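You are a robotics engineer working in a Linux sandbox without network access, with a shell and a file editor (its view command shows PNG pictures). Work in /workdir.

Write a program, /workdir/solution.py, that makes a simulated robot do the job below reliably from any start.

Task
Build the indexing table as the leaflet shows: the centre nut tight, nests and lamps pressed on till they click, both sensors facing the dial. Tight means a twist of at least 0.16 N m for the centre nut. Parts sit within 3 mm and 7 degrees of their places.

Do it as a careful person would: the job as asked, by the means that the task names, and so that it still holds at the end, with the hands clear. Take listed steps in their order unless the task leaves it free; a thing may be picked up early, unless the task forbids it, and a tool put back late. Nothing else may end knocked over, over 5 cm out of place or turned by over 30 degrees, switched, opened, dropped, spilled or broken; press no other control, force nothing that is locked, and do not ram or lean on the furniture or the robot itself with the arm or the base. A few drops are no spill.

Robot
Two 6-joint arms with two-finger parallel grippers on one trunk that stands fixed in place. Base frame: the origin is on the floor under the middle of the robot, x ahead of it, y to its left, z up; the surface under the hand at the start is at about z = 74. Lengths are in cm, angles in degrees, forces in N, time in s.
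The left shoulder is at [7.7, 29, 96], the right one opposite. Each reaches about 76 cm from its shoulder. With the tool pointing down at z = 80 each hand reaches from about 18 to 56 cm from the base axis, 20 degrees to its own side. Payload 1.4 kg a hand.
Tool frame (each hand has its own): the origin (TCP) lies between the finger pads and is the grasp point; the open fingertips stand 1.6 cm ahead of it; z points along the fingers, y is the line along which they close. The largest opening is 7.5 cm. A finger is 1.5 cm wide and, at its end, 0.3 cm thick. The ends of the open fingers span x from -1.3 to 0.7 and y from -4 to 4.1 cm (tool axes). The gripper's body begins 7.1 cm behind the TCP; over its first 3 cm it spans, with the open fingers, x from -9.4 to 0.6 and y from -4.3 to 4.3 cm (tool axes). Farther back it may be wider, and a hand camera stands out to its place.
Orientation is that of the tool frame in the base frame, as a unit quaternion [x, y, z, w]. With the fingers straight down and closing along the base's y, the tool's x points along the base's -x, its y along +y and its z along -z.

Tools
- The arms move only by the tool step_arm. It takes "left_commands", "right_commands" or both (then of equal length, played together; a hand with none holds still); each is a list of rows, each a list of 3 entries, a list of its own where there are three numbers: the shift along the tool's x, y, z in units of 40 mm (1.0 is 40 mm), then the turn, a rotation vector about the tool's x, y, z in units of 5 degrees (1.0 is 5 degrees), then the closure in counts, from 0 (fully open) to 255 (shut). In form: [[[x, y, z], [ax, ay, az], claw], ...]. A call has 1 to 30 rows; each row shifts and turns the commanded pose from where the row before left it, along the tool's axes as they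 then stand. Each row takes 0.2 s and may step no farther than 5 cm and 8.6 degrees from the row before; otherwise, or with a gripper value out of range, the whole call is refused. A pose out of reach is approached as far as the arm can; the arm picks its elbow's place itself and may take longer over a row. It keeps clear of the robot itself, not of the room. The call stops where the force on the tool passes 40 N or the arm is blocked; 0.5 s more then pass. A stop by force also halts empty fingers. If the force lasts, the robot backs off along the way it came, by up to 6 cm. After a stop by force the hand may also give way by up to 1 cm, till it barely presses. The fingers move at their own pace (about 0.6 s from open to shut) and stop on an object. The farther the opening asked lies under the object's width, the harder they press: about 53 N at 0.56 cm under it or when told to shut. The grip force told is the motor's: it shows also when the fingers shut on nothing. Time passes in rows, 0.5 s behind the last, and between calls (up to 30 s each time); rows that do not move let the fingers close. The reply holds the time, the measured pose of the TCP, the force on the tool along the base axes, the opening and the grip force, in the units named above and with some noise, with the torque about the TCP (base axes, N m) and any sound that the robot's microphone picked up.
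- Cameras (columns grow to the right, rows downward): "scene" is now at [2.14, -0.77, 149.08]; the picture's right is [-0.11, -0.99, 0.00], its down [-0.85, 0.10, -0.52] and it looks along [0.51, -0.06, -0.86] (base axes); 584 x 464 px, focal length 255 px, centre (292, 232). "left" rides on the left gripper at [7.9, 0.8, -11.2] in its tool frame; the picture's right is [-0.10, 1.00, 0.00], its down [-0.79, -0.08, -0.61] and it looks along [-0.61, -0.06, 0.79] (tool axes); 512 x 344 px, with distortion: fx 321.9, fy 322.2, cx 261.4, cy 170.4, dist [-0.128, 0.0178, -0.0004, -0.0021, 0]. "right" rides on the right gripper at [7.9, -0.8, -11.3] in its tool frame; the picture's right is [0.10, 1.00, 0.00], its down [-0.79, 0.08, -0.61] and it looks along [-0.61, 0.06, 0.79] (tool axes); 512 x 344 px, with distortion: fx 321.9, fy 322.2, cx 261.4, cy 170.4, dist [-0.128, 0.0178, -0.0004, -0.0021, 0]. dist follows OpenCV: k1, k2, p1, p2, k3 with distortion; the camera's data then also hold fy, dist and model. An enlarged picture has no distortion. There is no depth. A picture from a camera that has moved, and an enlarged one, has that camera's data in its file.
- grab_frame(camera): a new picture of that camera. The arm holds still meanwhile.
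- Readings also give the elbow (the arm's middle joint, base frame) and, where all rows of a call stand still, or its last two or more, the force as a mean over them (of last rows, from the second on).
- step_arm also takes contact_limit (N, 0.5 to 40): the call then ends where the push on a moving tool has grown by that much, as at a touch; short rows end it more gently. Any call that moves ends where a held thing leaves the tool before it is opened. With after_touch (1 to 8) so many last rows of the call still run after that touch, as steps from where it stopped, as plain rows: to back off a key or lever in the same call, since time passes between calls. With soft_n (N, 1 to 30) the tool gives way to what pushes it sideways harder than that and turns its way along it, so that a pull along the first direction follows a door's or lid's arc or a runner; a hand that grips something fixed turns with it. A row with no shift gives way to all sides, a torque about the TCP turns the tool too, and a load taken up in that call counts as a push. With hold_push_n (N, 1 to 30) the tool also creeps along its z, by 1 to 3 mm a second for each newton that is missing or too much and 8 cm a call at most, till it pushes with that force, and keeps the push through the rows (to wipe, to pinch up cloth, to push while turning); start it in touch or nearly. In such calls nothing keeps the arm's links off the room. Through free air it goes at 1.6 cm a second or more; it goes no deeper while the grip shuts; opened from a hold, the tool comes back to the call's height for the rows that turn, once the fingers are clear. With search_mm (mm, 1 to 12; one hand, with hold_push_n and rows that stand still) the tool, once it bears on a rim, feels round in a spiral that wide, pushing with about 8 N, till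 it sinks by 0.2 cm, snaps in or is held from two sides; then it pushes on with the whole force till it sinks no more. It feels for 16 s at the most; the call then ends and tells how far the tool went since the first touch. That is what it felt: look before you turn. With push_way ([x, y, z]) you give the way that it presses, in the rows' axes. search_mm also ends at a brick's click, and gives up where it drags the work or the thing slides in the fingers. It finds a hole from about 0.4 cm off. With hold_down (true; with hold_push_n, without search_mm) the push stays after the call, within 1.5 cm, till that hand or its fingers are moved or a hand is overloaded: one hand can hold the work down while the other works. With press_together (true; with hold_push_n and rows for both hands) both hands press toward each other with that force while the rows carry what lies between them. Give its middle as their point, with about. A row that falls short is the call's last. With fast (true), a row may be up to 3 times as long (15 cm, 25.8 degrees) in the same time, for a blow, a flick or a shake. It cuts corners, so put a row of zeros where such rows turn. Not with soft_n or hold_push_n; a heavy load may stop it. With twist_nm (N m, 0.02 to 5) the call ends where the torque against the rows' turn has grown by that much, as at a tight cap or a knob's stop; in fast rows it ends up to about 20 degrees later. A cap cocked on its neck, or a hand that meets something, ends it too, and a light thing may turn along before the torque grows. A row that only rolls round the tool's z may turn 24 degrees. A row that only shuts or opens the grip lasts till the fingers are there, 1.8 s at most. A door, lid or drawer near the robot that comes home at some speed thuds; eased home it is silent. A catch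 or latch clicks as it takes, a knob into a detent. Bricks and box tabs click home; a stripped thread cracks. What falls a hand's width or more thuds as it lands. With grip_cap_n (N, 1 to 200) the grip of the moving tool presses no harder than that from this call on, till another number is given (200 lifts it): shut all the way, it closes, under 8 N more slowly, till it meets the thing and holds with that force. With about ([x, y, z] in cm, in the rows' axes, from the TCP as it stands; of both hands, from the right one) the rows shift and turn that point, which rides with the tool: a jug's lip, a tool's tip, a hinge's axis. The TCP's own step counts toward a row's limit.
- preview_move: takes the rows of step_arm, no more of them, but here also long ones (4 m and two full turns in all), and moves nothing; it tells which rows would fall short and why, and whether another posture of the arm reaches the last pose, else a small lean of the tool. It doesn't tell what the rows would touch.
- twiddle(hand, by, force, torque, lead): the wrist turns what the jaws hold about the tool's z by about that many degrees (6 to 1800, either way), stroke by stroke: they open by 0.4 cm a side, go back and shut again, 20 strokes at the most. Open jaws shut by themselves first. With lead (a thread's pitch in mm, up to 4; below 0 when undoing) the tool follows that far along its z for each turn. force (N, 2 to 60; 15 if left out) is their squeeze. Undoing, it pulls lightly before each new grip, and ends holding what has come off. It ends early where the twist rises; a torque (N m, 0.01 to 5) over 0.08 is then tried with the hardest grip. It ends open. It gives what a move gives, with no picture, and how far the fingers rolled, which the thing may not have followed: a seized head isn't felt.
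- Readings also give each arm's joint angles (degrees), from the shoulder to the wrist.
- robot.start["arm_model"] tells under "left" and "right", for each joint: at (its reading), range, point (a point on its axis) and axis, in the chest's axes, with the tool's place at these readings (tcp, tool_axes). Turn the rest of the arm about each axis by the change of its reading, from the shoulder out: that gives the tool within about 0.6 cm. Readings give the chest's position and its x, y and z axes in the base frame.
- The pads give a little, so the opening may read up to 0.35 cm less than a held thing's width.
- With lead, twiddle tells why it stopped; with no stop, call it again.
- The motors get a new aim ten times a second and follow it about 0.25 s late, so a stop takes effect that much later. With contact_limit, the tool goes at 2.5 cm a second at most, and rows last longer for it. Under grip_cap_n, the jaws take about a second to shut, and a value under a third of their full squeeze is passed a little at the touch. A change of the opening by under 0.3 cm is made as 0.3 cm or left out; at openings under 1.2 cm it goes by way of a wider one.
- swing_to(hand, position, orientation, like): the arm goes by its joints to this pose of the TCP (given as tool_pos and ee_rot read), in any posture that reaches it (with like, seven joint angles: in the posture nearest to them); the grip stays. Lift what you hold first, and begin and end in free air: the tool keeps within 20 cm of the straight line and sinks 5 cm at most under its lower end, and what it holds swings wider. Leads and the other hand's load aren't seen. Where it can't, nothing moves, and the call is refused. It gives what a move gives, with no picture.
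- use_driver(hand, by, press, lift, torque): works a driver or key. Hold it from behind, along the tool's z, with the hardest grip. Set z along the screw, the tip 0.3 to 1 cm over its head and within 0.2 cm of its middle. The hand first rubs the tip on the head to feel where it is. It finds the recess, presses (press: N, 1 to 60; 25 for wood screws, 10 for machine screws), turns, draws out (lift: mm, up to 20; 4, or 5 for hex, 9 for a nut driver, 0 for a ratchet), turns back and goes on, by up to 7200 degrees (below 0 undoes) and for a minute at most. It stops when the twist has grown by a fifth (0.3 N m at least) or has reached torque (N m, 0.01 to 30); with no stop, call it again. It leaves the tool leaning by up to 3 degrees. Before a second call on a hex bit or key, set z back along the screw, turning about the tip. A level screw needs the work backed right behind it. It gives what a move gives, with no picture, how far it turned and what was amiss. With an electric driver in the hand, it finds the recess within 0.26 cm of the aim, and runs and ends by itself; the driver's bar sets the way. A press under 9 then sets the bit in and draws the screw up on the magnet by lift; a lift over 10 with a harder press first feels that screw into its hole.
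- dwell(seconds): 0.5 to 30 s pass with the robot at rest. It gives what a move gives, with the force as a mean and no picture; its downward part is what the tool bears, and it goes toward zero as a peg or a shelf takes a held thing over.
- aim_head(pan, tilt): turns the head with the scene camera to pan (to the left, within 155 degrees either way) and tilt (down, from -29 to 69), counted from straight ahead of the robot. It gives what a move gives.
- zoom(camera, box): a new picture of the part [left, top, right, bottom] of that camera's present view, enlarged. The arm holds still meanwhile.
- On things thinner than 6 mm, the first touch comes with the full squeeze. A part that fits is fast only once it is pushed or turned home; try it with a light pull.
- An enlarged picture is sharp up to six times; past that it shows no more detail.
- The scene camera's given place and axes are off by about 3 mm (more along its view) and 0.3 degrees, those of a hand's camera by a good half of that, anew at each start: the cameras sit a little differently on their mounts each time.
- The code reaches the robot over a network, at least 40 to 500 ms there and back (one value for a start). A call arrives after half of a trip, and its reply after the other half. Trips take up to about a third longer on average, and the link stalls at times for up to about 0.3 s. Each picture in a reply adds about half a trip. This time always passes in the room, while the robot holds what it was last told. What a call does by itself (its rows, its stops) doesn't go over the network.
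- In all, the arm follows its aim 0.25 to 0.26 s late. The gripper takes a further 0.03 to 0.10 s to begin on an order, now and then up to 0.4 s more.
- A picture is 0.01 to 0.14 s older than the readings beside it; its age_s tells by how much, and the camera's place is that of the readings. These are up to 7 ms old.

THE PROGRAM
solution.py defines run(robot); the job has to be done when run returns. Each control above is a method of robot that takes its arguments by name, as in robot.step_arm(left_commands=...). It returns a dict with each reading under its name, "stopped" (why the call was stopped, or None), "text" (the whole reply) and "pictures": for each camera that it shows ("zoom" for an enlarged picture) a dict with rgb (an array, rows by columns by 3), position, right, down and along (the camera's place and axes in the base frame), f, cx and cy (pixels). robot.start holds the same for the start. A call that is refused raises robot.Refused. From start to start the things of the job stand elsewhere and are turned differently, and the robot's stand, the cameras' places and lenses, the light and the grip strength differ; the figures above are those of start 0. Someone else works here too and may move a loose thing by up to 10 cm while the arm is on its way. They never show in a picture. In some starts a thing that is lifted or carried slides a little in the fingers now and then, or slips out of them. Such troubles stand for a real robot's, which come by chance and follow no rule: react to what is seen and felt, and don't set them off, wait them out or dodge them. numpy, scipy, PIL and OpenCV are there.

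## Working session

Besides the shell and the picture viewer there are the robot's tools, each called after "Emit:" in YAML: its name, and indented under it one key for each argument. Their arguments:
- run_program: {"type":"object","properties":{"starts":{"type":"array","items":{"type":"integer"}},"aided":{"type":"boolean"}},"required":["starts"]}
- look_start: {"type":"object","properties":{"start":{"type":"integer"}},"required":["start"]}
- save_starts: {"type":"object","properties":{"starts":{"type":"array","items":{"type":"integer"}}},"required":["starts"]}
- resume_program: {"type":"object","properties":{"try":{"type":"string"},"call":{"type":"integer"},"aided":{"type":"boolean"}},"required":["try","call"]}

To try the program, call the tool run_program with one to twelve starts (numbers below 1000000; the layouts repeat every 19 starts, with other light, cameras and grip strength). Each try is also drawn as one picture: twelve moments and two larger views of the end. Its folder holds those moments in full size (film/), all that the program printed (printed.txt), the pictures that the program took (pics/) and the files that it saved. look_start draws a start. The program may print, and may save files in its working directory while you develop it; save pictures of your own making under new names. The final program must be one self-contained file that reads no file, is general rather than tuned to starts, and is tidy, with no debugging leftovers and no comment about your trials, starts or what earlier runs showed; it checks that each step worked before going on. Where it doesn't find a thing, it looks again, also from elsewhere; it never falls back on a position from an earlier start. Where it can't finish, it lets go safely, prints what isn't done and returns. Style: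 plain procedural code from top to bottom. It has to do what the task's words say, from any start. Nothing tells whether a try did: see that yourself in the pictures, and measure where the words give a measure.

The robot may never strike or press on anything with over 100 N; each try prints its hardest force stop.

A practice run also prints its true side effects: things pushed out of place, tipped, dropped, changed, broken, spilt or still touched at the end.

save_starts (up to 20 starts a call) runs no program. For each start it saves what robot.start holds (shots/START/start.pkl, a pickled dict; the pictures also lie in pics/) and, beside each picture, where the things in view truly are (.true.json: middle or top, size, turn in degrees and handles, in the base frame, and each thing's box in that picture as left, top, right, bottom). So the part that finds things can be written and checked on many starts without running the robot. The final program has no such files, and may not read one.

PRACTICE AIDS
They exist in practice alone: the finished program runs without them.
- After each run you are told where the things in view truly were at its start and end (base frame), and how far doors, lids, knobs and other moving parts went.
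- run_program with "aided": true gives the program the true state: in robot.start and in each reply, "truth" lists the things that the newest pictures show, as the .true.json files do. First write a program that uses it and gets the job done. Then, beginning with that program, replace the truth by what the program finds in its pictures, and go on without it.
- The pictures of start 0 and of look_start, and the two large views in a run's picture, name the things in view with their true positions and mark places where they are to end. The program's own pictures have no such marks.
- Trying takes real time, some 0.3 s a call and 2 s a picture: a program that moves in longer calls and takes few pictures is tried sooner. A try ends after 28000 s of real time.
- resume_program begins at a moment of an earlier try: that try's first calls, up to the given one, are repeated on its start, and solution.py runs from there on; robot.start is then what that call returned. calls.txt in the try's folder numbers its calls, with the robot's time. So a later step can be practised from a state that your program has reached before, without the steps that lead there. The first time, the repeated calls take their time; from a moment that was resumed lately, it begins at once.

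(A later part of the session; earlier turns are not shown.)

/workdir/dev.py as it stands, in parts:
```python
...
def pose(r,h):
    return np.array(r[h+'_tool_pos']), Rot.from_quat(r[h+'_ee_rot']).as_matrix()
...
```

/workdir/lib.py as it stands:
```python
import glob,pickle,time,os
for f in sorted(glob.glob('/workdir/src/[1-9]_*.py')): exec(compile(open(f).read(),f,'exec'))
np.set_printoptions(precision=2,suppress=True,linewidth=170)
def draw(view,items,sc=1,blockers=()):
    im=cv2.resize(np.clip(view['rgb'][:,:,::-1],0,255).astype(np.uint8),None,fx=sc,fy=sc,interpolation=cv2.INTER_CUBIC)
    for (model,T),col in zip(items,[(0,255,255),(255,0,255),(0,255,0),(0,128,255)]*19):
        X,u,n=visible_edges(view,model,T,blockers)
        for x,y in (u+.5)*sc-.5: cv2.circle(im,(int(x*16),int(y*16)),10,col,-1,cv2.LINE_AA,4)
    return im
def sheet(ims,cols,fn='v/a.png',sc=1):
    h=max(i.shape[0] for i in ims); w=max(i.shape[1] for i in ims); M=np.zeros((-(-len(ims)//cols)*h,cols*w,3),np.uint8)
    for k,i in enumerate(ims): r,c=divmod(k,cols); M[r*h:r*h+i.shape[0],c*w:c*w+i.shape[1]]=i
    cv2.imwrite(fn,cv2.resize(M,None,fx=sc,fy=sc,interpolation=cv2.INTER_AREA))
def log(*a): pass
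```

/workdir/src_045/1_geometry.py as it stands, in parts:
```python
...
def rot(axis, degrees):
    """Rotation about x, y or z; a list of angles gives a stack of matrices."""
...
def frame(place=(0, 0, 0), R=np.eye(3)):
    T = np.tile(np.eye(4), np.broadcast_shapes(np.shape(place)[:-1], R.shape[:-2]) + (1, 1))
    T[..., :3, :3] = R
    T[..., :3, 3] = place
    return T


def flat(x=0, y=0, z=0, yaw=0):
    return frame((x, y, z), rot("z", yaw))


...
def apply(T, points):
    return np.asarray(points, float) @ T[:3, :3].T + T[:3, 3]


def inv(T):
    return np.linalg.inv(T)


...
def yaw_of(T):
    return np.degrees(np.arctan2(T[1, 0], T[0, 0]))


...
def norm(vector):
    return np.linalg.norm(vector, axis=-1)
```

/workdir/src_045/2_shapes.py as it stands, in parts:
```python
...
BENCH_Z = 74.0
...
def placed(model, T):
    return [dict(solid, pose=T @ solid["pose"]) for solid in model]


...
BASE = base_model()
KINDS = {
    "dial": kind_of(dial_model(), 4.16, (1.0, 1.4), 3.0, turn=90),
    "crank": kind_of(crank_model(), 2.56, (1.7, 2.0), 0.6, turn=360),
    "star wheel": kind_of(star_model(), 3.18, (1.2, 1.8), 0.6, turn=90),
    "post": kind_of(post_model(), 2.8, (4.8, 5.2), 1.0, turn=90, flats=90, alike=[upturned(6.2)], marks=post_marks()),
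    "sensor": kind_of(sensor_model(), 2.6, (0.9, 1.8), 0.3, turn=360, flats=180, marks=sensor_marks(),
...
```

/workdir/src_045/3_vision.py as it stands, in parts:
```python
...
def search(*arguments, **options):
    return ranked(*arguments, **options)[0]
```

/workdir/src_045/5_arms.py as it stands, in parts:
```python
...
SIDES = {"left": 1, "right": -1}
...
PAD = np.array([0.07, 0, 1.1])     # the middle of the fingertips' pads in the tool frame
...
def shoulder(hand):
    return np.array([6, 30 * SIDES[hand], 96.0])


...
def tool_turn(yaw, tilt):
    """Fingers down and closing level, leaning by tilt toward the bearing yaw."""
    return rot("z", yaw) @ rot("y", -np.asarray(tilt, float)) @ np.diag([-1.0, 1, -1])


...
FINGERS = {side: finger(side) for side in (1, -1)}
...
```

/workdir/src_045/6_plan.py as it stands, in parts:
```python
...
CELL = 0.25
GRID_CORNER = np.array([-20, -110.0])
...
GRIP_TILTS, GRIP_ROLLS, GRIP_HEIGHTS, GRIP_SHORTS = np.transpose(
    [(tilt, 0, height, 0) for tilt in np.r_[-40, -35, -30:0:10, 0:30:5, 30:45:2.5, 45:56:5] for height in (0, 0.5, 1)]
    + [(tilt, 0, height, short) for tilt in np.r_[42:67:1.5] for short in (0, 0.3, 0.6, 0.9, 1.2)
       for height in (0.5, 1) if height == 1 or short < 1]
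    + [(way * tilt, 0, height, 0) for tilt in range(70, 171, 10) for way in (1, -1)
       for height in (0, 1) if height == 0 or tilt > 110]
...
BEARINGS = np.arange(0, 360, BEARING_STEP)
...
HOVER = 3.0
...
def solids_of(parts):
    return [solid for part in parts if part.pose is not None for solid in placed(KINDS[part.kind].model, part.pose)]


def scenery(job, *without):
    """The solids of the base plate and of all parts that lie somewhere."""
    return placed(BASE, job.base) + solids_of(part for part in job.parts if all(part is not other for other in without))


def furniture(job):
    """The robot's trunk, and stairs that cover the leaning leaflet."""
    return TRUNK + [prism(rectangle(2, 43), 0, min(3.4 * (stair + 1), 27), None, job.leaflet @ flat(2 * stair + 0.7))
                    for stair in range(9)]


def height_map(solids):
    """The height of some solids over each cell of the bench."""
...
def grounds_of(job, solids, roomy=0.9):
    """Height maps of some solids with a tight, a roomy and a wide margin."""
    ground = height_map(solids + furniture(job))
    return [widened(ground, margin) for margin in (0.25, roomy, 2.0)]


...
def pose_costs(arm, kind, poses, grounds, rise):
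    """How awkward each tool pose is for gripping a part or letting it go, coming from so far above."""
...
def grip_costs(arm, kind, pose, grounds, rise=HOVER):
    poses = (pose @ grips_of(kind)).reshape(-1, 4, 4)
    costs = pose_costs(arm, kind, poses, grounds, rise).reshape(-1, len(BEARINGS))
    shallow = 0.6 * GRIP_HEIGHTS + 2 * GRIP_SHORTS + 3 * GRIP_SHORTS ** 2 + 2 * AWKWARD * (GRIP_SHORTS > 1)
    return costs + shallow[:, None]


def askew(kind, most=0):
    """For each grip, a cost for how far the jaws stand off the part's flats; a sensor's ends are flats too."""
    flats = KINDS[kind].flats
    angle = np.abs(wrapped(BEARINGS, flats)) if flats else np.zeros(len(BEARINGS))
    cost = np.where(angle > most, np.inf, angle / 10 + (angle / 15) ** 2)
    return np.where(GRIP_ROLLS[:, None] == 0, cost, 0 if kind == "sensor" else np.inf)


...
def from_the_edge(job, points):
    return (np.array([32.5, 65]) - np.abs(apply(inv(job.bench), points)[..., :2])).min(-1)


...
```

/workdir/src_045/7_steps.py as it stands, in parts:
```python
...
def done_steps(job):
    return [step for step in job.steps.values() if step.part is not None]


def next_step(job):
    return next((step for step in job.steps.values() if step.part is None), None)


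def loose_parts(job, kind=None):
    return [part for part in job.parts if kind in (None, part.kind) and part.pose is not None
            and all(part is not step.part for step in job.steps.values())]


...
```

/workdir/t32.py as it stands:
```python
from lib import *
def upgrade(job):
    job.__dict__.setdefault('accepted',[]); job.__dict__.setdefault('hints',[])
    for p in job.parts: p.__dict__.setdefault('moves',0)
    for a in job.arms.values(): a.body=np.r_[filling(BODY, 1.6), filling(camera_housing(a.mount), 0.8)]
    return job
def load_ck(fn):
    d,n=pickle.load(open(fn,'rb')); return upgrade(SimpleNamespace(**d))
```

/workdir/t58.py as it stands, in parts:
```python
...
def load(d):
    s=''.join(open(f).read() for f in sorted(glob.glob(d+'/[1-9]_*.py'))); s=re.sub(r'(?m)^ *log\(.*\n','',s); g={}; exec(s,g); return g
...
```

```bash
cd /workdir; cat > t68.py <<'E'
# moves by the other person, from dev logs
import glob,re,numpy as np
out=[]
for d in sorted(glob.glob('runs/03[0-9]_start*')+glob.glob('runs/04[0-4]_start*')):
    if d.split('/')[1][:3] in('036','037','039','041','042','043','031'): continue
    try: L=open(d+'/log.txt').read().split('\n')
    except: continue
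    last=None;pend=None
    for l in L:
        m=re.search(r'CARRY (.*?) -> .* from \[([^\]]*)\]',l)
        if m:
            p=np.array([float(x) for x in m.group(2).replace(',',' ').split()]); 
            if pend and pend[0]==m.group(1): out.append((d[5:],pend[0],pend[1][:2],p[:2],np.linalg.norm(p[:2]-pend[1][:2]))); pend=None
            last=(m.group(1),p)
        if 'TROUBLE' in l and "isn't where" in l: pend=last
for o in out: print(o[0],o[1],o[2].round(1),o[3].round(1),round(o[4],1))
print(np.sort([o[4] for o in out]).round(1))
E
python3 t68.py | tail -60; grep -n "^BASE" -B2 -A12 src/2_shapes.py; grep -n "def dial_model" -A10 src/2_shapes.py;  grep -n "def kind_of" -A16 src/2_shapes.py
```

```text
032_start14 tall bush [30.1 -1.6] [32.  -6.3] 5.0
032_start16 nest [37.2 -0.8] [37.  -7.3] 6.5
032_start19 post [50.8 -6.8] [44.  14.2] 22.1
032_start19 post [44.  14.2] [44.2 17. ] 2.8
032_start19 post [44.2 17. ] [44.  14.2] 2.9
032_start19 post [44.  14.2] [44.1 17. ] 2.9
032_start19 post [44.1 17. ] [44.  16.4] 0.6
032_start19 post [44.  16.4] [44.2 17. ] 0.6
032_start2 post [36.   0.1] [35.9  0.6] 0.5
032_start25 nest [ 55.6 -59.5] [ 63.2 -19.4] 40.9
032_start27 blue workpiece [ 65.4 -47. ] [ 61.5 -51.5] 5.9
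032_start30 nut [37.6 34.1] [46.3  2. ] 33.3
032_start30 nut [46.3  2. ] [46.3  2. ] 0.0
032_start31 nut [33.5 12.8] [46.6  2.2] 16.8
032_start31 nut [46.6  2.2] [ 53.4 -43.9] 46.6
032_start31 nut [ 53.4 -43.9] [ 52.6 -40.6] 3.4
032_start31 nut [ 52.6 -40.6] [ 53.4 -43.4] 2.9
032_start31 nut [ 53.4 -43.4] [ 52.8 -43.4] 0.6
032_start31 nut [ 52.8 -43.4] [ 53.3 -42.8] 0.8
033_start2 post [43.3  9. ] [43.2  9.1] 0.1
033_start2 post [43.2  9.1] [42.9 -7.5] 16.6
033_start2 post [42.9 -7.5] [43.3  9.1] 16.6
033_start2 post [43.3  9.1] [43.3  9.8] 0.7
033_start2 post [43.3  9.8] [43.2  9. ] 0.8
033_start43 tall bush [37.6 18. ] [29.6 23.7] 9.8
033_start47 post [ 39.1 -20.3] [ 34.  -23.8] 6.2
033_start47 post [ 34.  -23.8] [ 37.2 -16.6] 7.8
033_start47 post [ 37.2 -16.6] [45.7  6.6] 24.8
033_start47 post [ 35.  -17.8] [43.1 -5.9] 14.3
035_start28 sensor [68.8  0.4] [68.8  0.2] 0.2
035_start73 red lamp [36.6 -6.5] [38.9 -8.2] 2.9
038_start102 nest [ 46.7 -21.3] [ 42.  -19.1] 5.2
038_start103 dial [53.2 29.4] [57.5 33.2] 5.7
038_start105 short bush [ 41.4 -20.5] [ 42.8 -26.9] 6.6
038_start108 tall bush [39.4 49.2] [31.3 50.9] 8.3
044_start241 nest [31.8 17.6] [33.6 11.8] 6.1
044_start242 tall bush [30.5 -2.2] [31.5 -7.2] 5.1
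044_start244 post [70.2 51.6] [70.2 51.6] 0.0
044_start245 nest [ 44.4 -26.1] [ 35.5 -24.9] 9.0
044_start246 crank [36.2 -3.4] [ 36.4 -10. ] 6.7
044_start247 crank [ 32.3 -31. ] [ 35.2 -39.4] 8.8
044_start249 crank [ 41.1 -43.8] [ 41.3 -49.3] 5.5
044_start251 tall bush [32.6 -3.1] [ 34.3 -10.2] 7.4
[ 0.   0.   0.1  0.2  0.5  0.6  0.6  0.6  0.7  0.8  0.8  2.8  2.9  2.9
  2.9  2.9  3.4  5.   5.1  5.2  5.5  5.7  5.9  6.1  6.2  6.5  6.6  6.7
  7.4  7.8  8.3  8.8  9.   9.8 14.3 16.6 16.6 16.8 22.1 24.8 33.3 40.9
 46.6]
165-
166-
167:BASE = base_model()
168-KINDS = {
169-    "dial": kind_of(dial_model(), 4.16, (1.0, 1.4), 3.0, turn=90),
170-    "crank": kind_of(crank_model(), 2.56, (1.7, 2.0), 0.6, turn=360),
171-    "star wheel": kind_of(star_model(), 3.18, (1.2, 1.8), 0.6, turn=90),
172-    "post": kind_of(post_model(), 2.8, (4.8, 5.2), 1.0, turn=90, flats=90, alike=[upturned(6.2)], marks=post_marks()),
173-    "sensor": kind_of(sensor_model(), 2.6, (0.9, 1.8), 0.3, turn=360, flats=180, marks=sensor_marks(),
174-                      alike=flat(z=1.35) @ frame(R=Rotation.create_group("O").as_matrix()) @ flat(z=-1.35)),
175-    "green lamp": kind_of(lamp_model("green"), 3.4, (1.3, 2.5), 0.3),
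176-    "red lamp": kind_of(lamp_model("red"), 3.4, (1.3, 2.6), 0.3),
177-    "nest": kind_of([cylinder(3.77, 0, 1.92, "black", lines="Tfs", bevels=(0.06, 0.05))], 3.8, (0.65, 1.2), 0.2,
178-                    alike=[upturned(1.92)], marks=[hole(1.45, 0, upturned(0), 0.05)]),
179-    "nut": kind_of(nut_model(), 3.0, (0.55, 0.95), 0.2, alike=[upturned(2.07)],
103:def dial_model():
104-    pegs = [cylinder(1.34, 0.6, 1.2, "grey", flat(yaw=turn) @ flat(5.35), bevels=(0, 0.05)) for turn in QUARTERS]
105-    return [cylinder(14.8, 0, 0.6, "grey"), *pegs, cylinder(4.16, 0.6, 2.2, "grey"), hole(1.22, 2.2)]
106-
107-
108-def nut_model():
109-    return [cylinder(1.75, 0, 0.47, "black", lines="fs"), cylinder(2.965, 0.47, 1.6, "black", slop=0.04),
110-            hole(0.88, 1.6, slop=0.05), hole(0.88, 0, upturned(0), 0.05)]
111-
112-
113-def post_model():
152:def kind_of(model, width, tips, weight, turn=0, flats=0, alike=(), marks=()):
153-    """What is known of a kind of part.
154-
155-    width: across it where it is gripped; tips: the usual and the greatest height of the fingertips
156-    over its foot; weight: in N; turn: the angle after which it looks the same again (0: it is round);
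157-    flats: the angle between the ways in which the jaws can take it (0: any way);
158-    alike: other poses, in its own frame, in which its body fills the same place; marks: small edges
159-    that tell these apart from close by.
160-    """
161-    corners = corners_of(model)
162-    return SimpleNamespace(model=model, width=width, tips=tips, weight=weight, turn=turn, flats=flats,
163-                           alike=alike, marks=list(marks), corners=corners, height=corners[:, 2].max(),
164-                           radius=norm(corners[:, :2]).max())
165-
166-
167-BASE = base_model()
168-KINDS = {
```

```bash
cd /workdir; cat > t69.py <<'E'
# Monte Carlo: the step's part is moved by 5-10 cm; is there a plan?
from t32 import *
import sys,copy
rng=np.random.default_rng(int(sys.argv[1])); N=int(sys.argv[2]); out=[]
for d in sys.argv[3:]:
  for fn in sorted(glob.glob(d+'/ck_*.pkl')):
    if fn.endswith('ck_end.pkl'): continue
    job=load_ck(fn); st=next_step(job)
    if st is None or not loose_parts(job,st.kind): continue
    for part in loose_parts(job,st.kind)[:]:
      if part.astray: continue
      w=1/len(loose_parts(job,st.kind)); p0=part.pose.copy(); kind=KINDS[part.kind]
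      solids=scenery(job,part); ground=height_map(solids+furniture(job))
      room=cv2.distanceTransform((ground<=BENCH_Z).astype(np.uint8),cv2.DIST_L2,5)*CELL-kind.radius
      fixed=None; n=0
      for _ in range(N*20):
        a=rng.uniform(0,2*np.pi); r=rng.uniform(5,10); p=p0[:3,3]+[r*np.cos(a),r*np.sin(a),0]
        c=((p[:2]-GRID_CORNER)/CELL).astype(int)
        if room[c[1],c[0]]<0.7 or from_the_edge(job,p)<kind.radius+1: continue
        n+=1
        if n>N: break
        rel=apply(inv(job.base),p); far=min(norm(p[:2]-shoulder(h)[:2]) for h in SIDES)
        cost=0
        if far>62 or (rel[0]>0 and abs(rel[1])<26) or p[0]<28:
            if fixed is None: fixed=grounds_of(job,placed(BASE,job.base)+solids_of(s.part for s in done_steps(job)))
            cost=min((grip_costs(arm,part.kind,flat(*p,yaw_of(p0)),fixed)+askew(part.kind,30)).min() for arm in job.arms.values())
        out.append((fn,part.kind,p0[:3,3],p,rel,far,cost,w/N))
pickle.dump(out,open('v/mc%s.pkl'%sys.argv[1],'wb'))
E
(time python3 t69.py 0 6 runs/044_start24[0-9] runs/044_start25[01]) 2>&1 | tail -4 &
(time python3 t69.py 1 6 runs/038_start10[0-6]) 2>&1 | tail -4; wait
cat > t70.py <<'E'
import pickle,numpy as np,sys
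o=sum([pickle.load(open('v/mc%s.pkl'%i,'rb')) for i in sys.argv[1:]],[])
W=sum(x[7] for x in o); print(len(o),W)
for lo,hi in ((8,15),(15,30),(30,1e8),(1e8,np.inf)):
    print(lo,hi,sum(x[7] for x in o if lo<x[6]<=hi)/W)
for x in o:
    if x[6]>15: print(x[0][9:-4],x[1],x[2][:2].round(1),x[3][:2].round(1),'rel',x[4][:2].round(1),'far %.0f'%x[5],'%.0f'%x[6])
E
python3 t70.py 0 1
```

```text
real	3m49.598s
user	3m45.881s
sys	0m0.308s

real	4m58.876s
user	5m58.760s
sys	0m0.313s
3166 375.66666666666663
8 15 0.0036601597160603374
15 30 0.004769299023957409
30 100000000.0 0.000961254066844129
100000000.0 inf 0.01419698314108252
start240/ck_far_sensor sensor [70.5 29.8] [77.3 30.3] rel [31.1 28.5] far 71 inf
start241/ck_crank crank [ 72.4 -17.9] [ 78.3 -21.7] rel [ 32.5 -33.5] far 73 24
start241/ck_crank crank [ 72.4 -17.9] [ 79.7 -22.7] rel [ 33.9 -34.5] far 74 inf
start241/ck_crank crank [ 72.4 -17.9] [ 80.7 -17.7] rel [ 34.9 -29.5] far 76 inf
start241/ck_yellow_workpiece yellow workpiece [ 70.4 -35.9] [ 77.9 -42.1] rel [ 32.1 -53.9] far 73 24
start242/ck_red_workpiece red workpiece [ 70.9 -17.2] [ 79.6 -14.2] rel [ 33.4 -26.1] far 75 inf
start243/ck_green_lamp green lamp [62.9 -5.2] [65.3  0.7] rel [18.9 -0.6] far 66 23
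start243/ck_green_lamp green lamp [62.9 -5.2] [61.9  0.7] rel [15.5 -0.6] far 63 inf
start243/ck_red_lamp red lamp [ 74.8 -28.3] [ 81.9 -29.7] rel [ 35.5 -31. ] far 76 inf
start243/ck_red_lamp red lamp [ 74.8 -28.3] [ 80.3 -29.4] rel [ 33.9 -30.6] far 74 24
start244/ck_far_post post [70.2 51.6] [76.1 56.1] rel [25.3 48.9] far 75 31
start244/ck_left_post post [70.2 51.6] [76.6 58.3] rel [25.8 51.1] far 76 inf
start244/ck_nest_for_blue nest [70.  -0.3] [74.8 -6.1] rel [ 24.1 -13.4] far 73 inf
start244/ck_nest_for_green nest [70.  -0.3] [72.4  7.5] rel [21.6  0.2] far 70 39
start244/ck_nest_for_green nest [70.  -0.3] [66.3  8.2] rel [15.5  0.9] far 64 34
start244/ck_nest_for_red nest [70.  -0.3] [73.5  5.7] rel [22.7 -1.6] far 72 inf
start244/ck_nest_for_red nest [70.  -0.3] [73.3  3.7] rel [22.5 -3.5] far 72 inf
start244/ck_nest_for_red nest [70.  -0.3] [72.5  8. ] rel [21.8  0.8] far 70 39
start244/ck_nest_for_yellow nest [70.  -0.3] [72.9  7.6] rel [22.2  0.4] far 71 inf
start246/ck_far_sensor sensor [62.6 39.1] [71.5 38.3] rel [30.2 21.7] far 66 inf
start246/ck_left_sensor sensor [62.6 39.1] [71.4 38.1] rel [30.1 21.6] far 66 inf
start247/ck_nest_for_blue nest [64.4  3.9] [69.3  0.1] rel [23.9 -1.4] far 70 23
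start247/ck_nest_for_red nest [64.4  3.9] [60.7 -0.1] rel [15.2 -1.6] far 62 19
start247/ck_nest_for_yellow nest [64.4  3.9] [68.8 -0.4] rel [23.4 -1.8] far 69 23
start249/ck_far_sensor sensor [68.9  3.7] [71.9 -2.1] rel [20.8  0.7] far 72 inf
start249/ck_far_sensor sensor [68.9  3.7] [72.4 -2. ] rel [21.3  0.8] far 72 inf
start249/ck_left_sensor sensor [68.9  3.7] [68.9 -2.4] rel [17.8  0.5] far 69 inf
start249/ck_left_sensor sensor [68.9  3.7] [74.5  0.4] rel [23.4  3.2] far 75 inf
start249/ck_left_sensor sensor [68.9  3.7] [74.6 -3.2] rel [23.5 -0.4] far 74 inf
start249/ck_left_sensor sensor [68.9  3.7] [73.6 -4.4] rel [22.5 -1.6] far 72 inf
start249/ck_yellow_workpiece yellow workpiece [ 76.6 -35. ] [ 83.2 -30.4] rel [ 31.9 -27.6] far 77 inf
start249/ck_yellow_workpiece yellow workpiece [ 76.6 -35. ] [ 78.6 -26.9] rel [ 27.4 -24.1] far 73 22
start250/ck_left_sensor sensor [71.6 42.6] [81.4 44.6] rel [35.3 38. ] far 77 inf
start250/ck_left_sensor sensor [71.6 42.6] [76.9 39. ] rel [30.8 32.4] far 71 15
start250/ck_left_sensor sensor [71.6 42.6] [79.2 47.7] rel [33.1 41.2] far 75 inf
start250/ck_nest_for_blue nest [ 73.9 -17.1] [ 77.9 -12.1] rel [ 32.  -18.7] far 74 inf
start250/ck_nest_for_blue nest [ 73.9 -17.1] [ 79.8 -15.3] rel [ 33.9 -21.8] far 75 inf
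start250/ck_nest_for_blue nest [ 73.9 -17.1] [ 80.9 -18.7] rel [ 34.9 -25.2] far 76 inf
start250/ck_nest_for_green nest [ 73.9 -17.1] [ 80.7 -21.4] rel [ 34.7 -27.9] far 75 inf
start250/ck_nest_for_green nest [ 73.9 -17.1] [ 82.8 -16.4] rel [ 36.8 -23. ] far 78 inf
start250/ck_nest_for_green nest [ 73.9 -17.1] [ 81.  -14.7] rel [ 35.  -21.3] far 76 inf
start250/ck_nest_for_red nest [ 73.9 -17.1] [ 79.9 -24.3] rel [ 34.  -30.9] far 74 inf
start250/ck_nest_for_red nest [ 73.9 -17.1] [ 81.5 -13.5] rel [ 35.6 -20.1] far 77 inf
start250/ck_nest_for_red nest [ 73.9 -17.1] [ 82.5 -19.2] rel [ 36.5 -25.7] far 77 inf
start250/ck_nest_for_yellow nest [ 73.9 -17.1] [ 82.2 -20.9] rel [ 36.3 -27.4] far 77 inf
start250/ck_nest_for_yellow nest [ 73.9 -17.1] [ 77.7 -12.7] rel [ 31.7 -19.2] far 74 inf
start250/ck_nest_for_yellow nest [ 73.9 -17.1] [ 82.5 -15. ] rel [ 36.5 -21.5] far 78 inf
start101/ck_green_workpiece green workpiece [ 69.3 -44.8] [ 78.3 -46.2] rel [ 32.3 -38.7] far 74 24
start102/ck_red_lamp red lamp [ 73.5 -28.4] [ 80.8 -27.5] rel [ 34.7 -29.4] far 75 inf
start103/ck_centre_nut nut [76.8 24.8] [83.2 28.5] rel [37.4 26.1] far 77 inf
start103/ck_centre_nut nut [76.8 24.8] [86.4 26.9] rel [40.6 24.5] far 80 inf
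start103/ck_centre_nut nut [76.8 24.8] [82.6 26.6] rel [36.8 24.2] far 77 inf
start103/ck_centre_nut nut [76.8 24.8] [80.6 33.3] rel [34.8 30.9] far 75 inf
start103/ck_red_lamp red lamp [59.8 -5.7] [60.8 -0.5] rel [15.  -2.9] far 62 inf
start103/ck_red_lamp red lamp [59.8 -5.7] [61.3  1.3] rel [15.5 -1.1] far 62 20
start104/ck_left_sensor sensor [69.6  0.6] [64.3 -2.9] rel [17.6  0.2] far 64 inf
start104/ck_left_sensor sensor [69.6  0.6] [64.6 -6.3] rel [17.9 -3.2] far 63 22
```

```bash
cd /workdir; cat > t71.py <<'E'
from t32 import *
job=load_ck('runs/038_start104/ck_centre_nut.pkl'); st=next_step(job); print(st.name,job.base[:3,3])
part=loose_parts(job,'nut')[0]; print(part.pose[:3,3])
for p in loose_parts(job): print(p.kind,p.pose[:2,3])
part.pose=flat(60.9+job.base[0,3]-46,-1.1+job.base[1,3]+3,BENCH_Z)
fixed=grounds_of(job,placed(BASE,job.base)+solids_of(s.part for s in done_steps(job)))
allg=grounds_of(job,scenery(job,part))
none=grounds_of(job,[])
for g,n in ((none,'none'),(fixed,'fixed'),(allg,'all')):
  for h,arm in job.arms.items():
    c=grip_costs(arm,'nut',part.pose,g); i=np.unravel_index(c.argmin(),c.shape); print(n,h,c.min(),GRIP_TILTS[i[0]],GRIP_HEIGHTS[i[0]],GRIP_SHORTS[i[0]],BEARINGS[i[1]],np.isfinite(c).sum(), arm.errors[:9])
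E
python3 t71.py; ls runs/045_start256/pics | tail -12; tail -22 runs/045_start256/calls.txt | cut -c1-200; grep -n "def base_model" -A12 src/2_shapes.py
```

```text
centre nut [46.7  -3.04 76.6 ]
[62.25  4.4  74.  ]
nut [62.25  4.4 ]
nest [ 59.88 -33.08]
nest [ 67.65 -37.2 ]
nest [ 63.33 -20.11]
nest [ 33.44 -32.33]
blue workpiece [ 39.86 -35.76]
green workpiece [ 34.59 -10.05]
yellow workpiece [ 41.58 -49.24]
red workpiece [ 32.87 -39.76]
post [43.92 43.32]
post [41.42 20.  ]
sensor [63.6  44.54]
sensor [69.57  0.56]
green lamp [ 45.97 -41.91]
red lamp [ 51.24 -25.48]
none left 0.925767069122413 42.5 0.0 0.0 330 2149 [ 0.28  0.05 -0.42 -2.24  0.08 -0.4  -0.48 -0.09  0.12]
none right 0.6049382716049383 35.0 0.0 0.0 20 2974 [ 0.03  0.21  0.14  4.42  1.91 -2.32  2.43  0.46 -0.33]
fixed left inf -40.0 0.0 0.0 0 0 [ 0.28  0.05 -0.42 -2.24  0.08 -0.4  -0.48 -0.09  0.12]
fixed right inf -40.0 0.0 0.0 0 0 [ 0.03  0.21  0.14  4.42  1.91 -2.32  2.43  0.46 -0.33]
all left inf -40.0 0.0 0.0 0 0 [ 0.28  0.05 -0.42 -2.24  0.08 -0.4  -0.48 -0.09  0.12]
all right inf -40.0 0.0 0.0 0 0 [ 0.03  0.21  0.14  4.42  1.91 -2.32  2.43  0.46 -0.33]
392_zoom.json
392_zoom.png
393_zoom.json
393_zoom.png
394_zoom.json
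394_zoom.png
395_zoom.json
395_zoom.png
396_zoom.json
396_zoom.png
397_zoom.json
397_zoom.png
343 459.9 s zoom
344 460.1 s zoom
345 460.2 s zoom
346 460.5 s zoom
347 460.7 s zoom
348 476.1 s step_arm
349 476.9 s step_arm
350 477.0 s grab_frame
351 477.1 s zoom
352 477.3 s zoom
353 477.5 s zoom
354 477.6 s zoom
355 477.8 s zoom
356 477.9 s zoom
357 478.1 s zoom
358 478.3 s zoom
359 478.4 s zoom
360 478.6 s zoom
361 494.1 s step_arm
362 494.9 s step_arm
363 495.7 s step_arm
364 496.5 s step_arm
72:def base_model():
73-    middle, lamp = flat(1.5, -2), flat(8.5, -12.5)
74-    model = [prism(rectangle(21.4, 28.4), -0.6, 0, "grey", middle, "t", (0, 0.03)),
75-             prism(rectangle(20.8, 27.8), -PLATE_HEIGHT, -0.6, None, middle, "")]
76-    model += [hole(0.9, 0, middle @ flat(x, y), 0.03) for x, y in rectangle(19, 26)]
77-    model += [cylinder(1.2, 0, 6.5, None, bevels=(0, 0.12)), cylinder(0.75, 6.5, 7.7, None, lines="ts", slop=0.04),
78-              cylinder(1.2, 0, 1.2, None, flat(0, -7)), block(0.85, 1.2, 3.3, None, flat(0, -7), "ts", (0, 0.1)),
79-              block(1.4, 0, 1.5, None, flat(9.6, 0), bevels=(0, 0.15)),
80-              block(1.4, 0, 1.5, None, flat(0, 9.6), bevels=(0, 0.15)),
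81-              cylinder(3.4, 0, 1.4, "black", lamp, "Tfs"), cylinder(1.75, 1.4, 2.1, "black", lamp, "Ts", (0, 0.12))]
82-    return model
83-
84-
```

```bash
cd /workdir; cat src/4_survey.py
```

```text
# ---------------------------------------------------------------- surveying the bench

BENCH = [prism(rectangle(65, 130), 0, 0, "bench", lines="t")]
LEAFLET = [prism(rectangle(29.7, 42.0), -0.5, 0, "grey", frame((0, 0, 0.3), rot("y", -59)) @ flat(14.85), "t")]


def bench_gain(view):
    """Factors that give the bench top its standard colour."""
    x, y = np.meshgrid(np.arange(30, 70.0), np.arange(-55, 55.0))
    pixels = project(view, np.c_[x.ravel(), y.ravel(), np.full(x.size, BENCH_Z)])
    columns, rows = pixels[inside(view, pixels)].astype(int).T
    return BENCH_RGB / np.median(view["rgb"][rows, columns], 0)


def stitched(views):
    """One view from enlarged pieces of the same picture."""
    centre = np.max([view["centre"] for view in views], 0)
    corners = [np.round(centre - view["centre"]).astype(int) for view in views]
    height, width = views[0]["rgb"].shape[:2]
    rgb = np.zeros((*(np.max(corners, 0)[::-1] + (height, width)), 3), np.float32)
    for view, (left, top) in zip(views, corners):
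        rgb[top:top + height, left:left + width] = view["rgb"]
    return dict(rgb=rgb, f=views[0]["f"], centre=centre, pose=views[0]["pose"])


def find_base(view):
    guesses = [flat(46, 0, PLATE_Z, yaw) for yaw in range(-20, 21, 4)]
    pose, _ = search(view, BASE, guesses, 24, pixels_per_cm=2.5)
    pose, _ = search(view, BASE, [pose @ flat(yaw=yaw) for yaw in (-2, -1, 0, 1, 2)], 2, pixels_per_cm=5)
    return fit(view, BASE, pose, (2, 2, 1, 0.3, 0.3, 3), reaches=(12, 8, 5, 3, 3))


def find_leaflet(view, base):
    guesses = [base @ flat(27, 0, -PLATE_HEIGHT, yaw) for yaw in range(-20, 21, 2)]
    pose, _ = search(view, LEAFLET, guesses, 16, placed(BASE, base), pixels_per_cm=2.5)
    return fit(view, LEAFLET, pose, (2, 2, 0.3, 0.3, 2, 3))


def find_bench(view, base):
    return search(view, BENCH, [base @ flat(13.5, -2, -PLATE_HEIGHT)], 15, pixels_per_cm=1.5)[0]


def colour_spots(view, mask):
    """The pixels deepest inside the patches of a mask, a part's width apart."""
    depth = cv2.distanceTransform(cv2.medianBlur(mask.astype(np.uint8), 5), cv2.DIST_L2, 3)
    pixels_per_cm = view["f"] * view["pose"][2, 2] / (BENCH_Z - view["pose"][2, 3])
    spots = []
    while depth.max() > 0.28 * pixels_per_cm and len(spots) < 30:
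        row, column = np.unravel_index(depth.argmax(), depth.shape)
        spots.append((column, row))
        cv2.circle(depth, (int(column), int(row)), int(depth.max() * 1.2 + 1.5 * pixels_per_cm), 0, -1)
    return spots


def places_to_try(job, view, kind, blockers, astray):
    """Pixels where a missing part may show: patches of its colour that nothing known accounts for."""
    if "classes" not in view:
        view["classes"] = colour_classes(cv2.GaussianBlur(view["rgb"], (0, 0), 1.0))
    colours = [solid["colour"] for solid in KINDS[kind].model if solid["colour"] not in (None, "black")] + ["black"]
    shades = np.array([COLOURS.index(shade) for shade in (("grey", "white") if colours[0] == "grey" else colours[:1])])
    known = silhouette(view, blockers, np.eye(4))
    known = np.isin(known, [*shades + 1, 255]) if astray else known > 0
    known = cv2.dilate(known.astype(np.uint8), np.ones((7, 7), np.uint8))
    free = (silhouette(view, BENCH, job.bench) > 0) & (known == 0)
    spots = colour_spots(view, free & np.isin(view["classes"], shades))
    if astray and colours[0] == "grey":
        grid = project(view, apply(job.base, [(x, y, 3) for x in range(-8, 13, 5) for y in range(-14, 13, 5)]))
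        spots += list(grid[inside(view, grid)])
    return spots


def yaws_of(kind, step=10):
    return np.arange(0, KINDS[kind].turn or step, step)


def ways_to_lie(kind, step):
    """Orientations of a part on its side."""
    bearings = range(0, 360, step) if KINDS[kind].height > 0.8 * KINDS[kind].radius else ()
    return [rot("z", bearing) @ rot("y", 90) @ rot("z", yaw) for bearing in bearings for yaw in yaws_of(kind, 90)]


def ways_to_rest(kind, point):
    """Poses in which a part may rest round a point after a fall: standing, leaning, upside down or on its side."""
    leans = [(0, 0)] + [(bearing, lean) for lean in (15, 30, 45, 60) for bearing in range(0, 360, 45)]
    leans += [(bearing, 180 - lean) for bearing, lean in leans if len(KINDS[kind].alike) == 1]
    ways = [rot("z", bearing) @ rot("y", lean) @ rot("z", yaw - bearing)
            for bearing, lean in leans for yaw in yaws_of(kind, 15)]
    return frame(point, np.array(ways + ways_to_lie(kind, 10))) @ frame(-extent(KINDS[kind].model)[0])


def middle_of(kind, pose):
    """Upright axes at the middle of a part."""
    return frame(apply(pose, extent(KINDS[kind].model)[0]))


def locate(view, kind, guesses, radius, blockers, astray=False):
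    """Searches near the guesses for a part that rests there; gives the find, with its pose and a score."""
    model = KINDS[kind].model
    pose, _ = search(view, model, guesses, radius, blockers)
    if astray:
        found = fit_about(view, model, pose, middle_of(kind, pose), (0.5, 0.5, 0.2, 5, 5, 8), blockers, (8, 6, 4, 3, 2))
    else:
        found = fit(view, model, pose, (0.5, 0.5, 0.03, 0.1, 0.1, 8 if KINDS[kind].turn else 0.01), blockers)
    shown = found["count"] / len(model_edges(model, apply(inv(found["pose"]), view["pose"][:3, 3])))
    score = search(view, model, [found["pose"]], 0.15, blockers)[1] + found["share"] - 1 - max(0, 0.6 - shown)
    return SimpleNamespace(kind=kind, pose=found["pose"], astray=astray, score=score)


def locate_standing(view, kind, spot, blockers):
    """The find of a part that shows at a pixel and stands on the bench."""
    middle, size = extent(KINDS[kind].model)
    x, y, _ = on_plane(view, spot, BENCH_Z + (5.5 if kind == "post" else middle[2]))
    return locate(view, kind, [flat(x, y, BENCH_Z, yaw) for yaw in yaws_of(kind)], 0.5 * size + 0.5, blockers)


def locate_astray(view, kind, spot, blockers, ground):
    """Finds of a part that shows at a pixel and has come to rest anyhow on the ground."""
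    model, finds = KINDS[kind].model, []
    middle, size = extent(model)
    points = np.vstack([KINDS[kind].corners * [share, share, 1] for share in (1, 0.65, 0.35, 0.1)])
    guesses = ways_to_rest(kind, on_plane(view, spot, PLATE_Z + 1))
    for pose, _ in ranked(view, model, guesses, 0.5 * size + 0.7, pixels_per_cm=5)[:8]:
        ray = apply(pose, middle) - view["pose"][:3, 3]
        poses = frame(np.arange(-14, 6, 0.1)[:, None] * ray / -ray[2]) @ pose
        clear = headroom(ground, poses, points) > 0
        finds += [locate(view, kind, [rest], 0.5, blockers, True) for rest in poses[:-1][clear[:-1] & ~clear[1:]]]
    return finds


def locate_at(view, kind, pose, blockers, astray):
    """The find of a part near a pose, however it is turned there."""
    return locate(view, kind, [pose @ flat(yaw=yaw) for yaw in yaws_of(kind)], 0.6, blockers, astray)


def missing_parts(job, kind=None):
    return [part for part in job.parts if part.pose is None and kind in (None, part.kind)]


def fixed_solids(job, *without):
    return scenery(job, *without) + placed(LEAFLET, job.leaflet)


def finds_in(job, view, kind, blockers, astray):
    """Where a view may show a part of some kind: standing on the bench or, if astray, also anywhere else."""
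    finds = [locate_standing(view, kind, spot, blockers) for spot in places_to_try(job, view, kind, blockers, False)]
    step, ground = next_step(job), cv2.erode(height_map(scenery(job)), np.ones((5, 5)))
    for spot in places_to_try(job, view, kind, blockers, True) if astray else ():
        finds += locate_astray(view, kind, spot, blockers, ground)
    if astray and step and step.kind == kind:
        finds.append(locate_at(view, kind, raised(seat_of(job, step), step.rest / 2), blockers, True))
        finds[-1].score += 0.15
    return [find for find in finds if from_the_edge(job, middle_of(kind, find.pose)[:3, 3]) > 0.3]


def count_near(kind, pose, others, distance):
    """How many of some parts or finds are of a kind and lie within a distance of a pose."""
    return sum(norm((middle_of(kind, other.pose) - middle_of(kind, pose))[:3, 3]) < distance
               for other in others if other.kind == kind and other.pose is not None)


def accept(job, finds, least):
    """Takes the best finds for missing parts. One counts for less each time that it has been taken before."""
    def trust(find):
        return find.score - 0.15 * count_near(find.kind, find.pose, job.accepted, 1.5)

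    for find in sorted(finds, key=lambda find: 0.1 * find.astray - trust(find)):
        for part in missing_parts(job, find.kind)[:1]:
            if trust(find) > least and not count_near(find.kind, find.pose, job.parts, 2.5):
                part.pose, part.astray = find.pose, find.astray
                job.accepted.append(find)


def find_parts(job, view, in_front=()):
    """Looks for the missing parts in a view and gives all finds. A part that hasn't been lifted probably stands."""
    finds = []
    for astray in (False, True):
        for kind in KINDS:
            if any(astray or not part.astray for part in missing_parts(job, kind)):
                finds += finds_in(job, view, kind, fixed_solids(job) + list(in_front), astray)
                log('  find', kind, astray, [(round(float(f.score), 2), f.pose[:3, 3].round(1).tolist(), round(lean_of(f.pose))) for f in sorted(finds, key=lambda f: -f.score) if f.kind == kind][:3]) if astray else None
                accept(job, finds, 0.5)
    return finds


def in_sight(job, view, part):
    """Whether a view shows most of the place where a part is thought to be."""
    shown, bare = (len(visible_edges(view, KINDS[part.kind].model, raised(part.pose, 0.1), solids)[0])
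                   for solids in (fixed_solids(job, part), ()))
    return shown > 0.5 * bare


def park(job, arm):
    """Takes a hand out of the head camera's way."""
    side = SIDES[arm.hand]
    pose = frame((14, 58 * side, 101), tool_turn(60 * side, 0))
    if norm(tool_pose(arm)[:3, 3] - pose[:3, 3]) < 3:
        return
    if job.base is None:
        follow(job, arm, forward(arm.hand, np.linspace(arm.motors, inverse(arm.hand, pose)[0], 20)))
    else:
        travel(job, arm, pose)


def bench_pictures(job):
    """The head camera's whole view, and its view of the bench enlarged four times."""
    for arm in job.arms.values():
        park(job, arm)
    picture = job.robot.grab_frame(camera="scene")["pictures"]["scene"]
    gain = bench_gain(as_view(picture))
    wide = as_view(picture, gain)
    size = np.array(wide["rgb"].shape[1::-1])
    piece = size // 4
    corners = project(wide, [(x, y, z) for x in (20, 86) for y in (-74, 74) for z in (BENCH_Z, BENCH_Z + 7)])
    low, high = np.clip(corners.min(0), 0, size), np.clip(corners.max(0), 0, size)
    starts = [np.linspace(a, b - n, int(np.ceil((b - a) / (n - 2)))).astype(int) for a, b, n in zip(low, high, piece)]
    boxes = [np.r_[left, top, (left, top) + piece].tolist() for left in starts[0] for top in starts[1]]
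    close = stitched([as_view(job.robot.zoom(camera="scene", box=box)["pictures"]["zoom"], gain) for box in boxes])
    return wide, close
```

```bash
cd /workdir; cat > t72.py <<'E'
# general grips: which are feasible behind the table?
from t32 import *
import sys
def general(kind,tilts,rolls,heights,shorts,bearings):
    t,r,h,s,b=[a.ravel() for a in np.meshgrid(tilts,rolls,heights,shorts,bearings,indexing='ij')]
    R=tool_turn(b,t)@rot('z',r)
    pad=R@PAD+s[:,None]*rot('z',b)[...,0]
    lowest=(R@FINGERS[1]['corners'].T)[...,2,:].min(-1)
    return frame(np.stack([-pad[:,0],-pad[:,1],h-lowest],-1),R),np.c_[t,r,h,s,b]
if __name__=='__main__':
    job=load_ck('runs/038_start104/ck_centre_nut.pkl')
    fixed=grounds_of(job,placed(BASE,job.base)+solids_of(s.part for s in done_steps(job)))
    pose=flat(60.9+job.base[0,3]-46,-1.1+job.base[1,3]+3,BENCH_Z)
    G,P=general('nut',np.arange(15,56,2.5),np.arange(-90,91,10),[0.55,0.95,1.2,1.45],[-0.3,0,0.3],np.arange(-90,91,5))
    for h,arm in job.arms.items():
        t0=time.time(); c=pose_costs(arm,'nut',pose@G,fixed,HOVER); ok=np.isfinite(c); print(h,len(c),ok.sum(),(c<15).sum(),time.time()-t0)
        for hh in [0.55,0.95,1.2,1.45]:
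          for rr in (0,10,20,30,90):
            m=ok&(P[:,2]==hh)&(np.abs(P[:,1])<=rr)&(P[:,3]==0)
            if m.any(): i=np.flatnonzero(m)[c[m].argmin()]; print('  h',hh,'roll<=',rr,m.sum(),c[i].round(1),P[i])
E
python3 t72.py
```

```text
left 143412 572 253 0.4682915210723877
  h 0.55 roll<= 20 7 6.0 [ 40.   -20.     0.55   0.   -40.  ]
  h 0.55 roll<= 30 7 6.0 [ 40.   -20.     0.55   0.   -40.  ]
  h 0.55 roll<= 90 7 6.0 [ 40.   -20.     0.55   0.   -40.  ]
  h 0.95 roll<= 10 5 4.7 [ 40.   -10.     0.95   0.   -35.  ]
  h 0.95 roll<= 20 22 4.7 [ 40.   -10.     0.95   0.   -35.  ]
  h 0.95 roll<= 30 43 4.7 [ 40.   -10.     0.95   0.   -35.  ]
  h 0.95 roll<= 90 44 4.7 [ 40.   -10.     0.95   0.   -35.  ]
  h 1.2 roll<= 0 4 32.8 [ 40.    0.    1.2   0.  -30. ]
  h 1.2 roll<= 10 22 3.2 [ 40.  -10.    1.2   0.  -35. ]
  h 1.2 roll<= 20 41 3.2 [ 40.  -10.    1.2   0.  -35. ]
  h 1.2 roll<= 30 63 3.2 [ 40.  -10.    1.2   0.  -35. ]
  h 1.2 roll<= 90 64 3.2 [ 40.  -10.    1.2   0.  -35. ]
  h 1.45 roll<= 0 10 17.5 [ 42.5    0.     1.45   0.   -30.  ]
  h 1.45 roll<= 10 32 3.2 [ 40.   -10.     1.45   0.   -35.  ]
  h 1.45 roll<= 20 58 3.2 [ 40.   -10.     1.45   0.   -35.  ]
  h 1.45 roll<= 30 81 3.2 [ 40.   -10.     1.45   0.   -35.  ]
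  h 1.45 roll<= 90 82 3.2 [ 40.   -10.     1.45   0.   -35.  ]
right 143412 651 125 0.5619974136352539
  h 0.55 roll<= 30 1 51.8 [27.5  30.    0.55  0.   40.  ]
  h 0.55 roll<= 90 1 51.8 [27.5  30.    0.55  0.   40.  ]
  h 0.95 roll<= 0 3 35.1 [27.5   0.    0.95  0.   20.  ]
  h 0.95 roll<= 10 6 20.1 [27.5  10.    0.95  0.   25.  ]
  h 0.95 roll<= 20 15 3.7 [37.5  20.    0.95  0.   55.  ]
  h 0.95 roll<= 30 26 3.7 [37.5  20.    0.95  0.   55.  ]
  h 0.95 roll<= 90 40 3.7 [37.5  20.    0.95  0.   55.  ]
  h 1.2 roll<= 0 3 20.1 [27.5  0.   1.2  0.  30. ]
  h 1.2 roll<= 10 14 3.0 [32.5 10.   1.2  0.  50. ]
  h 1.2 roll<= 20 26 3.0 [32.5 10.   1.2  0.  50. ]
  h 1.2 roll<= 30 47 3.0 [32.5 10.   1.2  0.  50. ]
  h 1.2 roll<= 90 66 3.0 [32.5 10.   1.2  0.  50. ]
  h 1.45 roll<= 0 14 17.9 [30.    0.    1.45  0.   40.  ]
  h 1.45 roll<= 10 34 2.6 [37.5  10.    1.45  0.   50.  ]
  h 1.45 roll<= 20 68 2.6 [37.5  10.    1.45  0.   50.  ]
  h 1.45 roll<= 30 87 2.6 [37.5  10.    1.45  0.   50.  ]
  h 1.45 roll<= 90 114 2.6 [37.5  10.    1.45  0.   50.  ]
```

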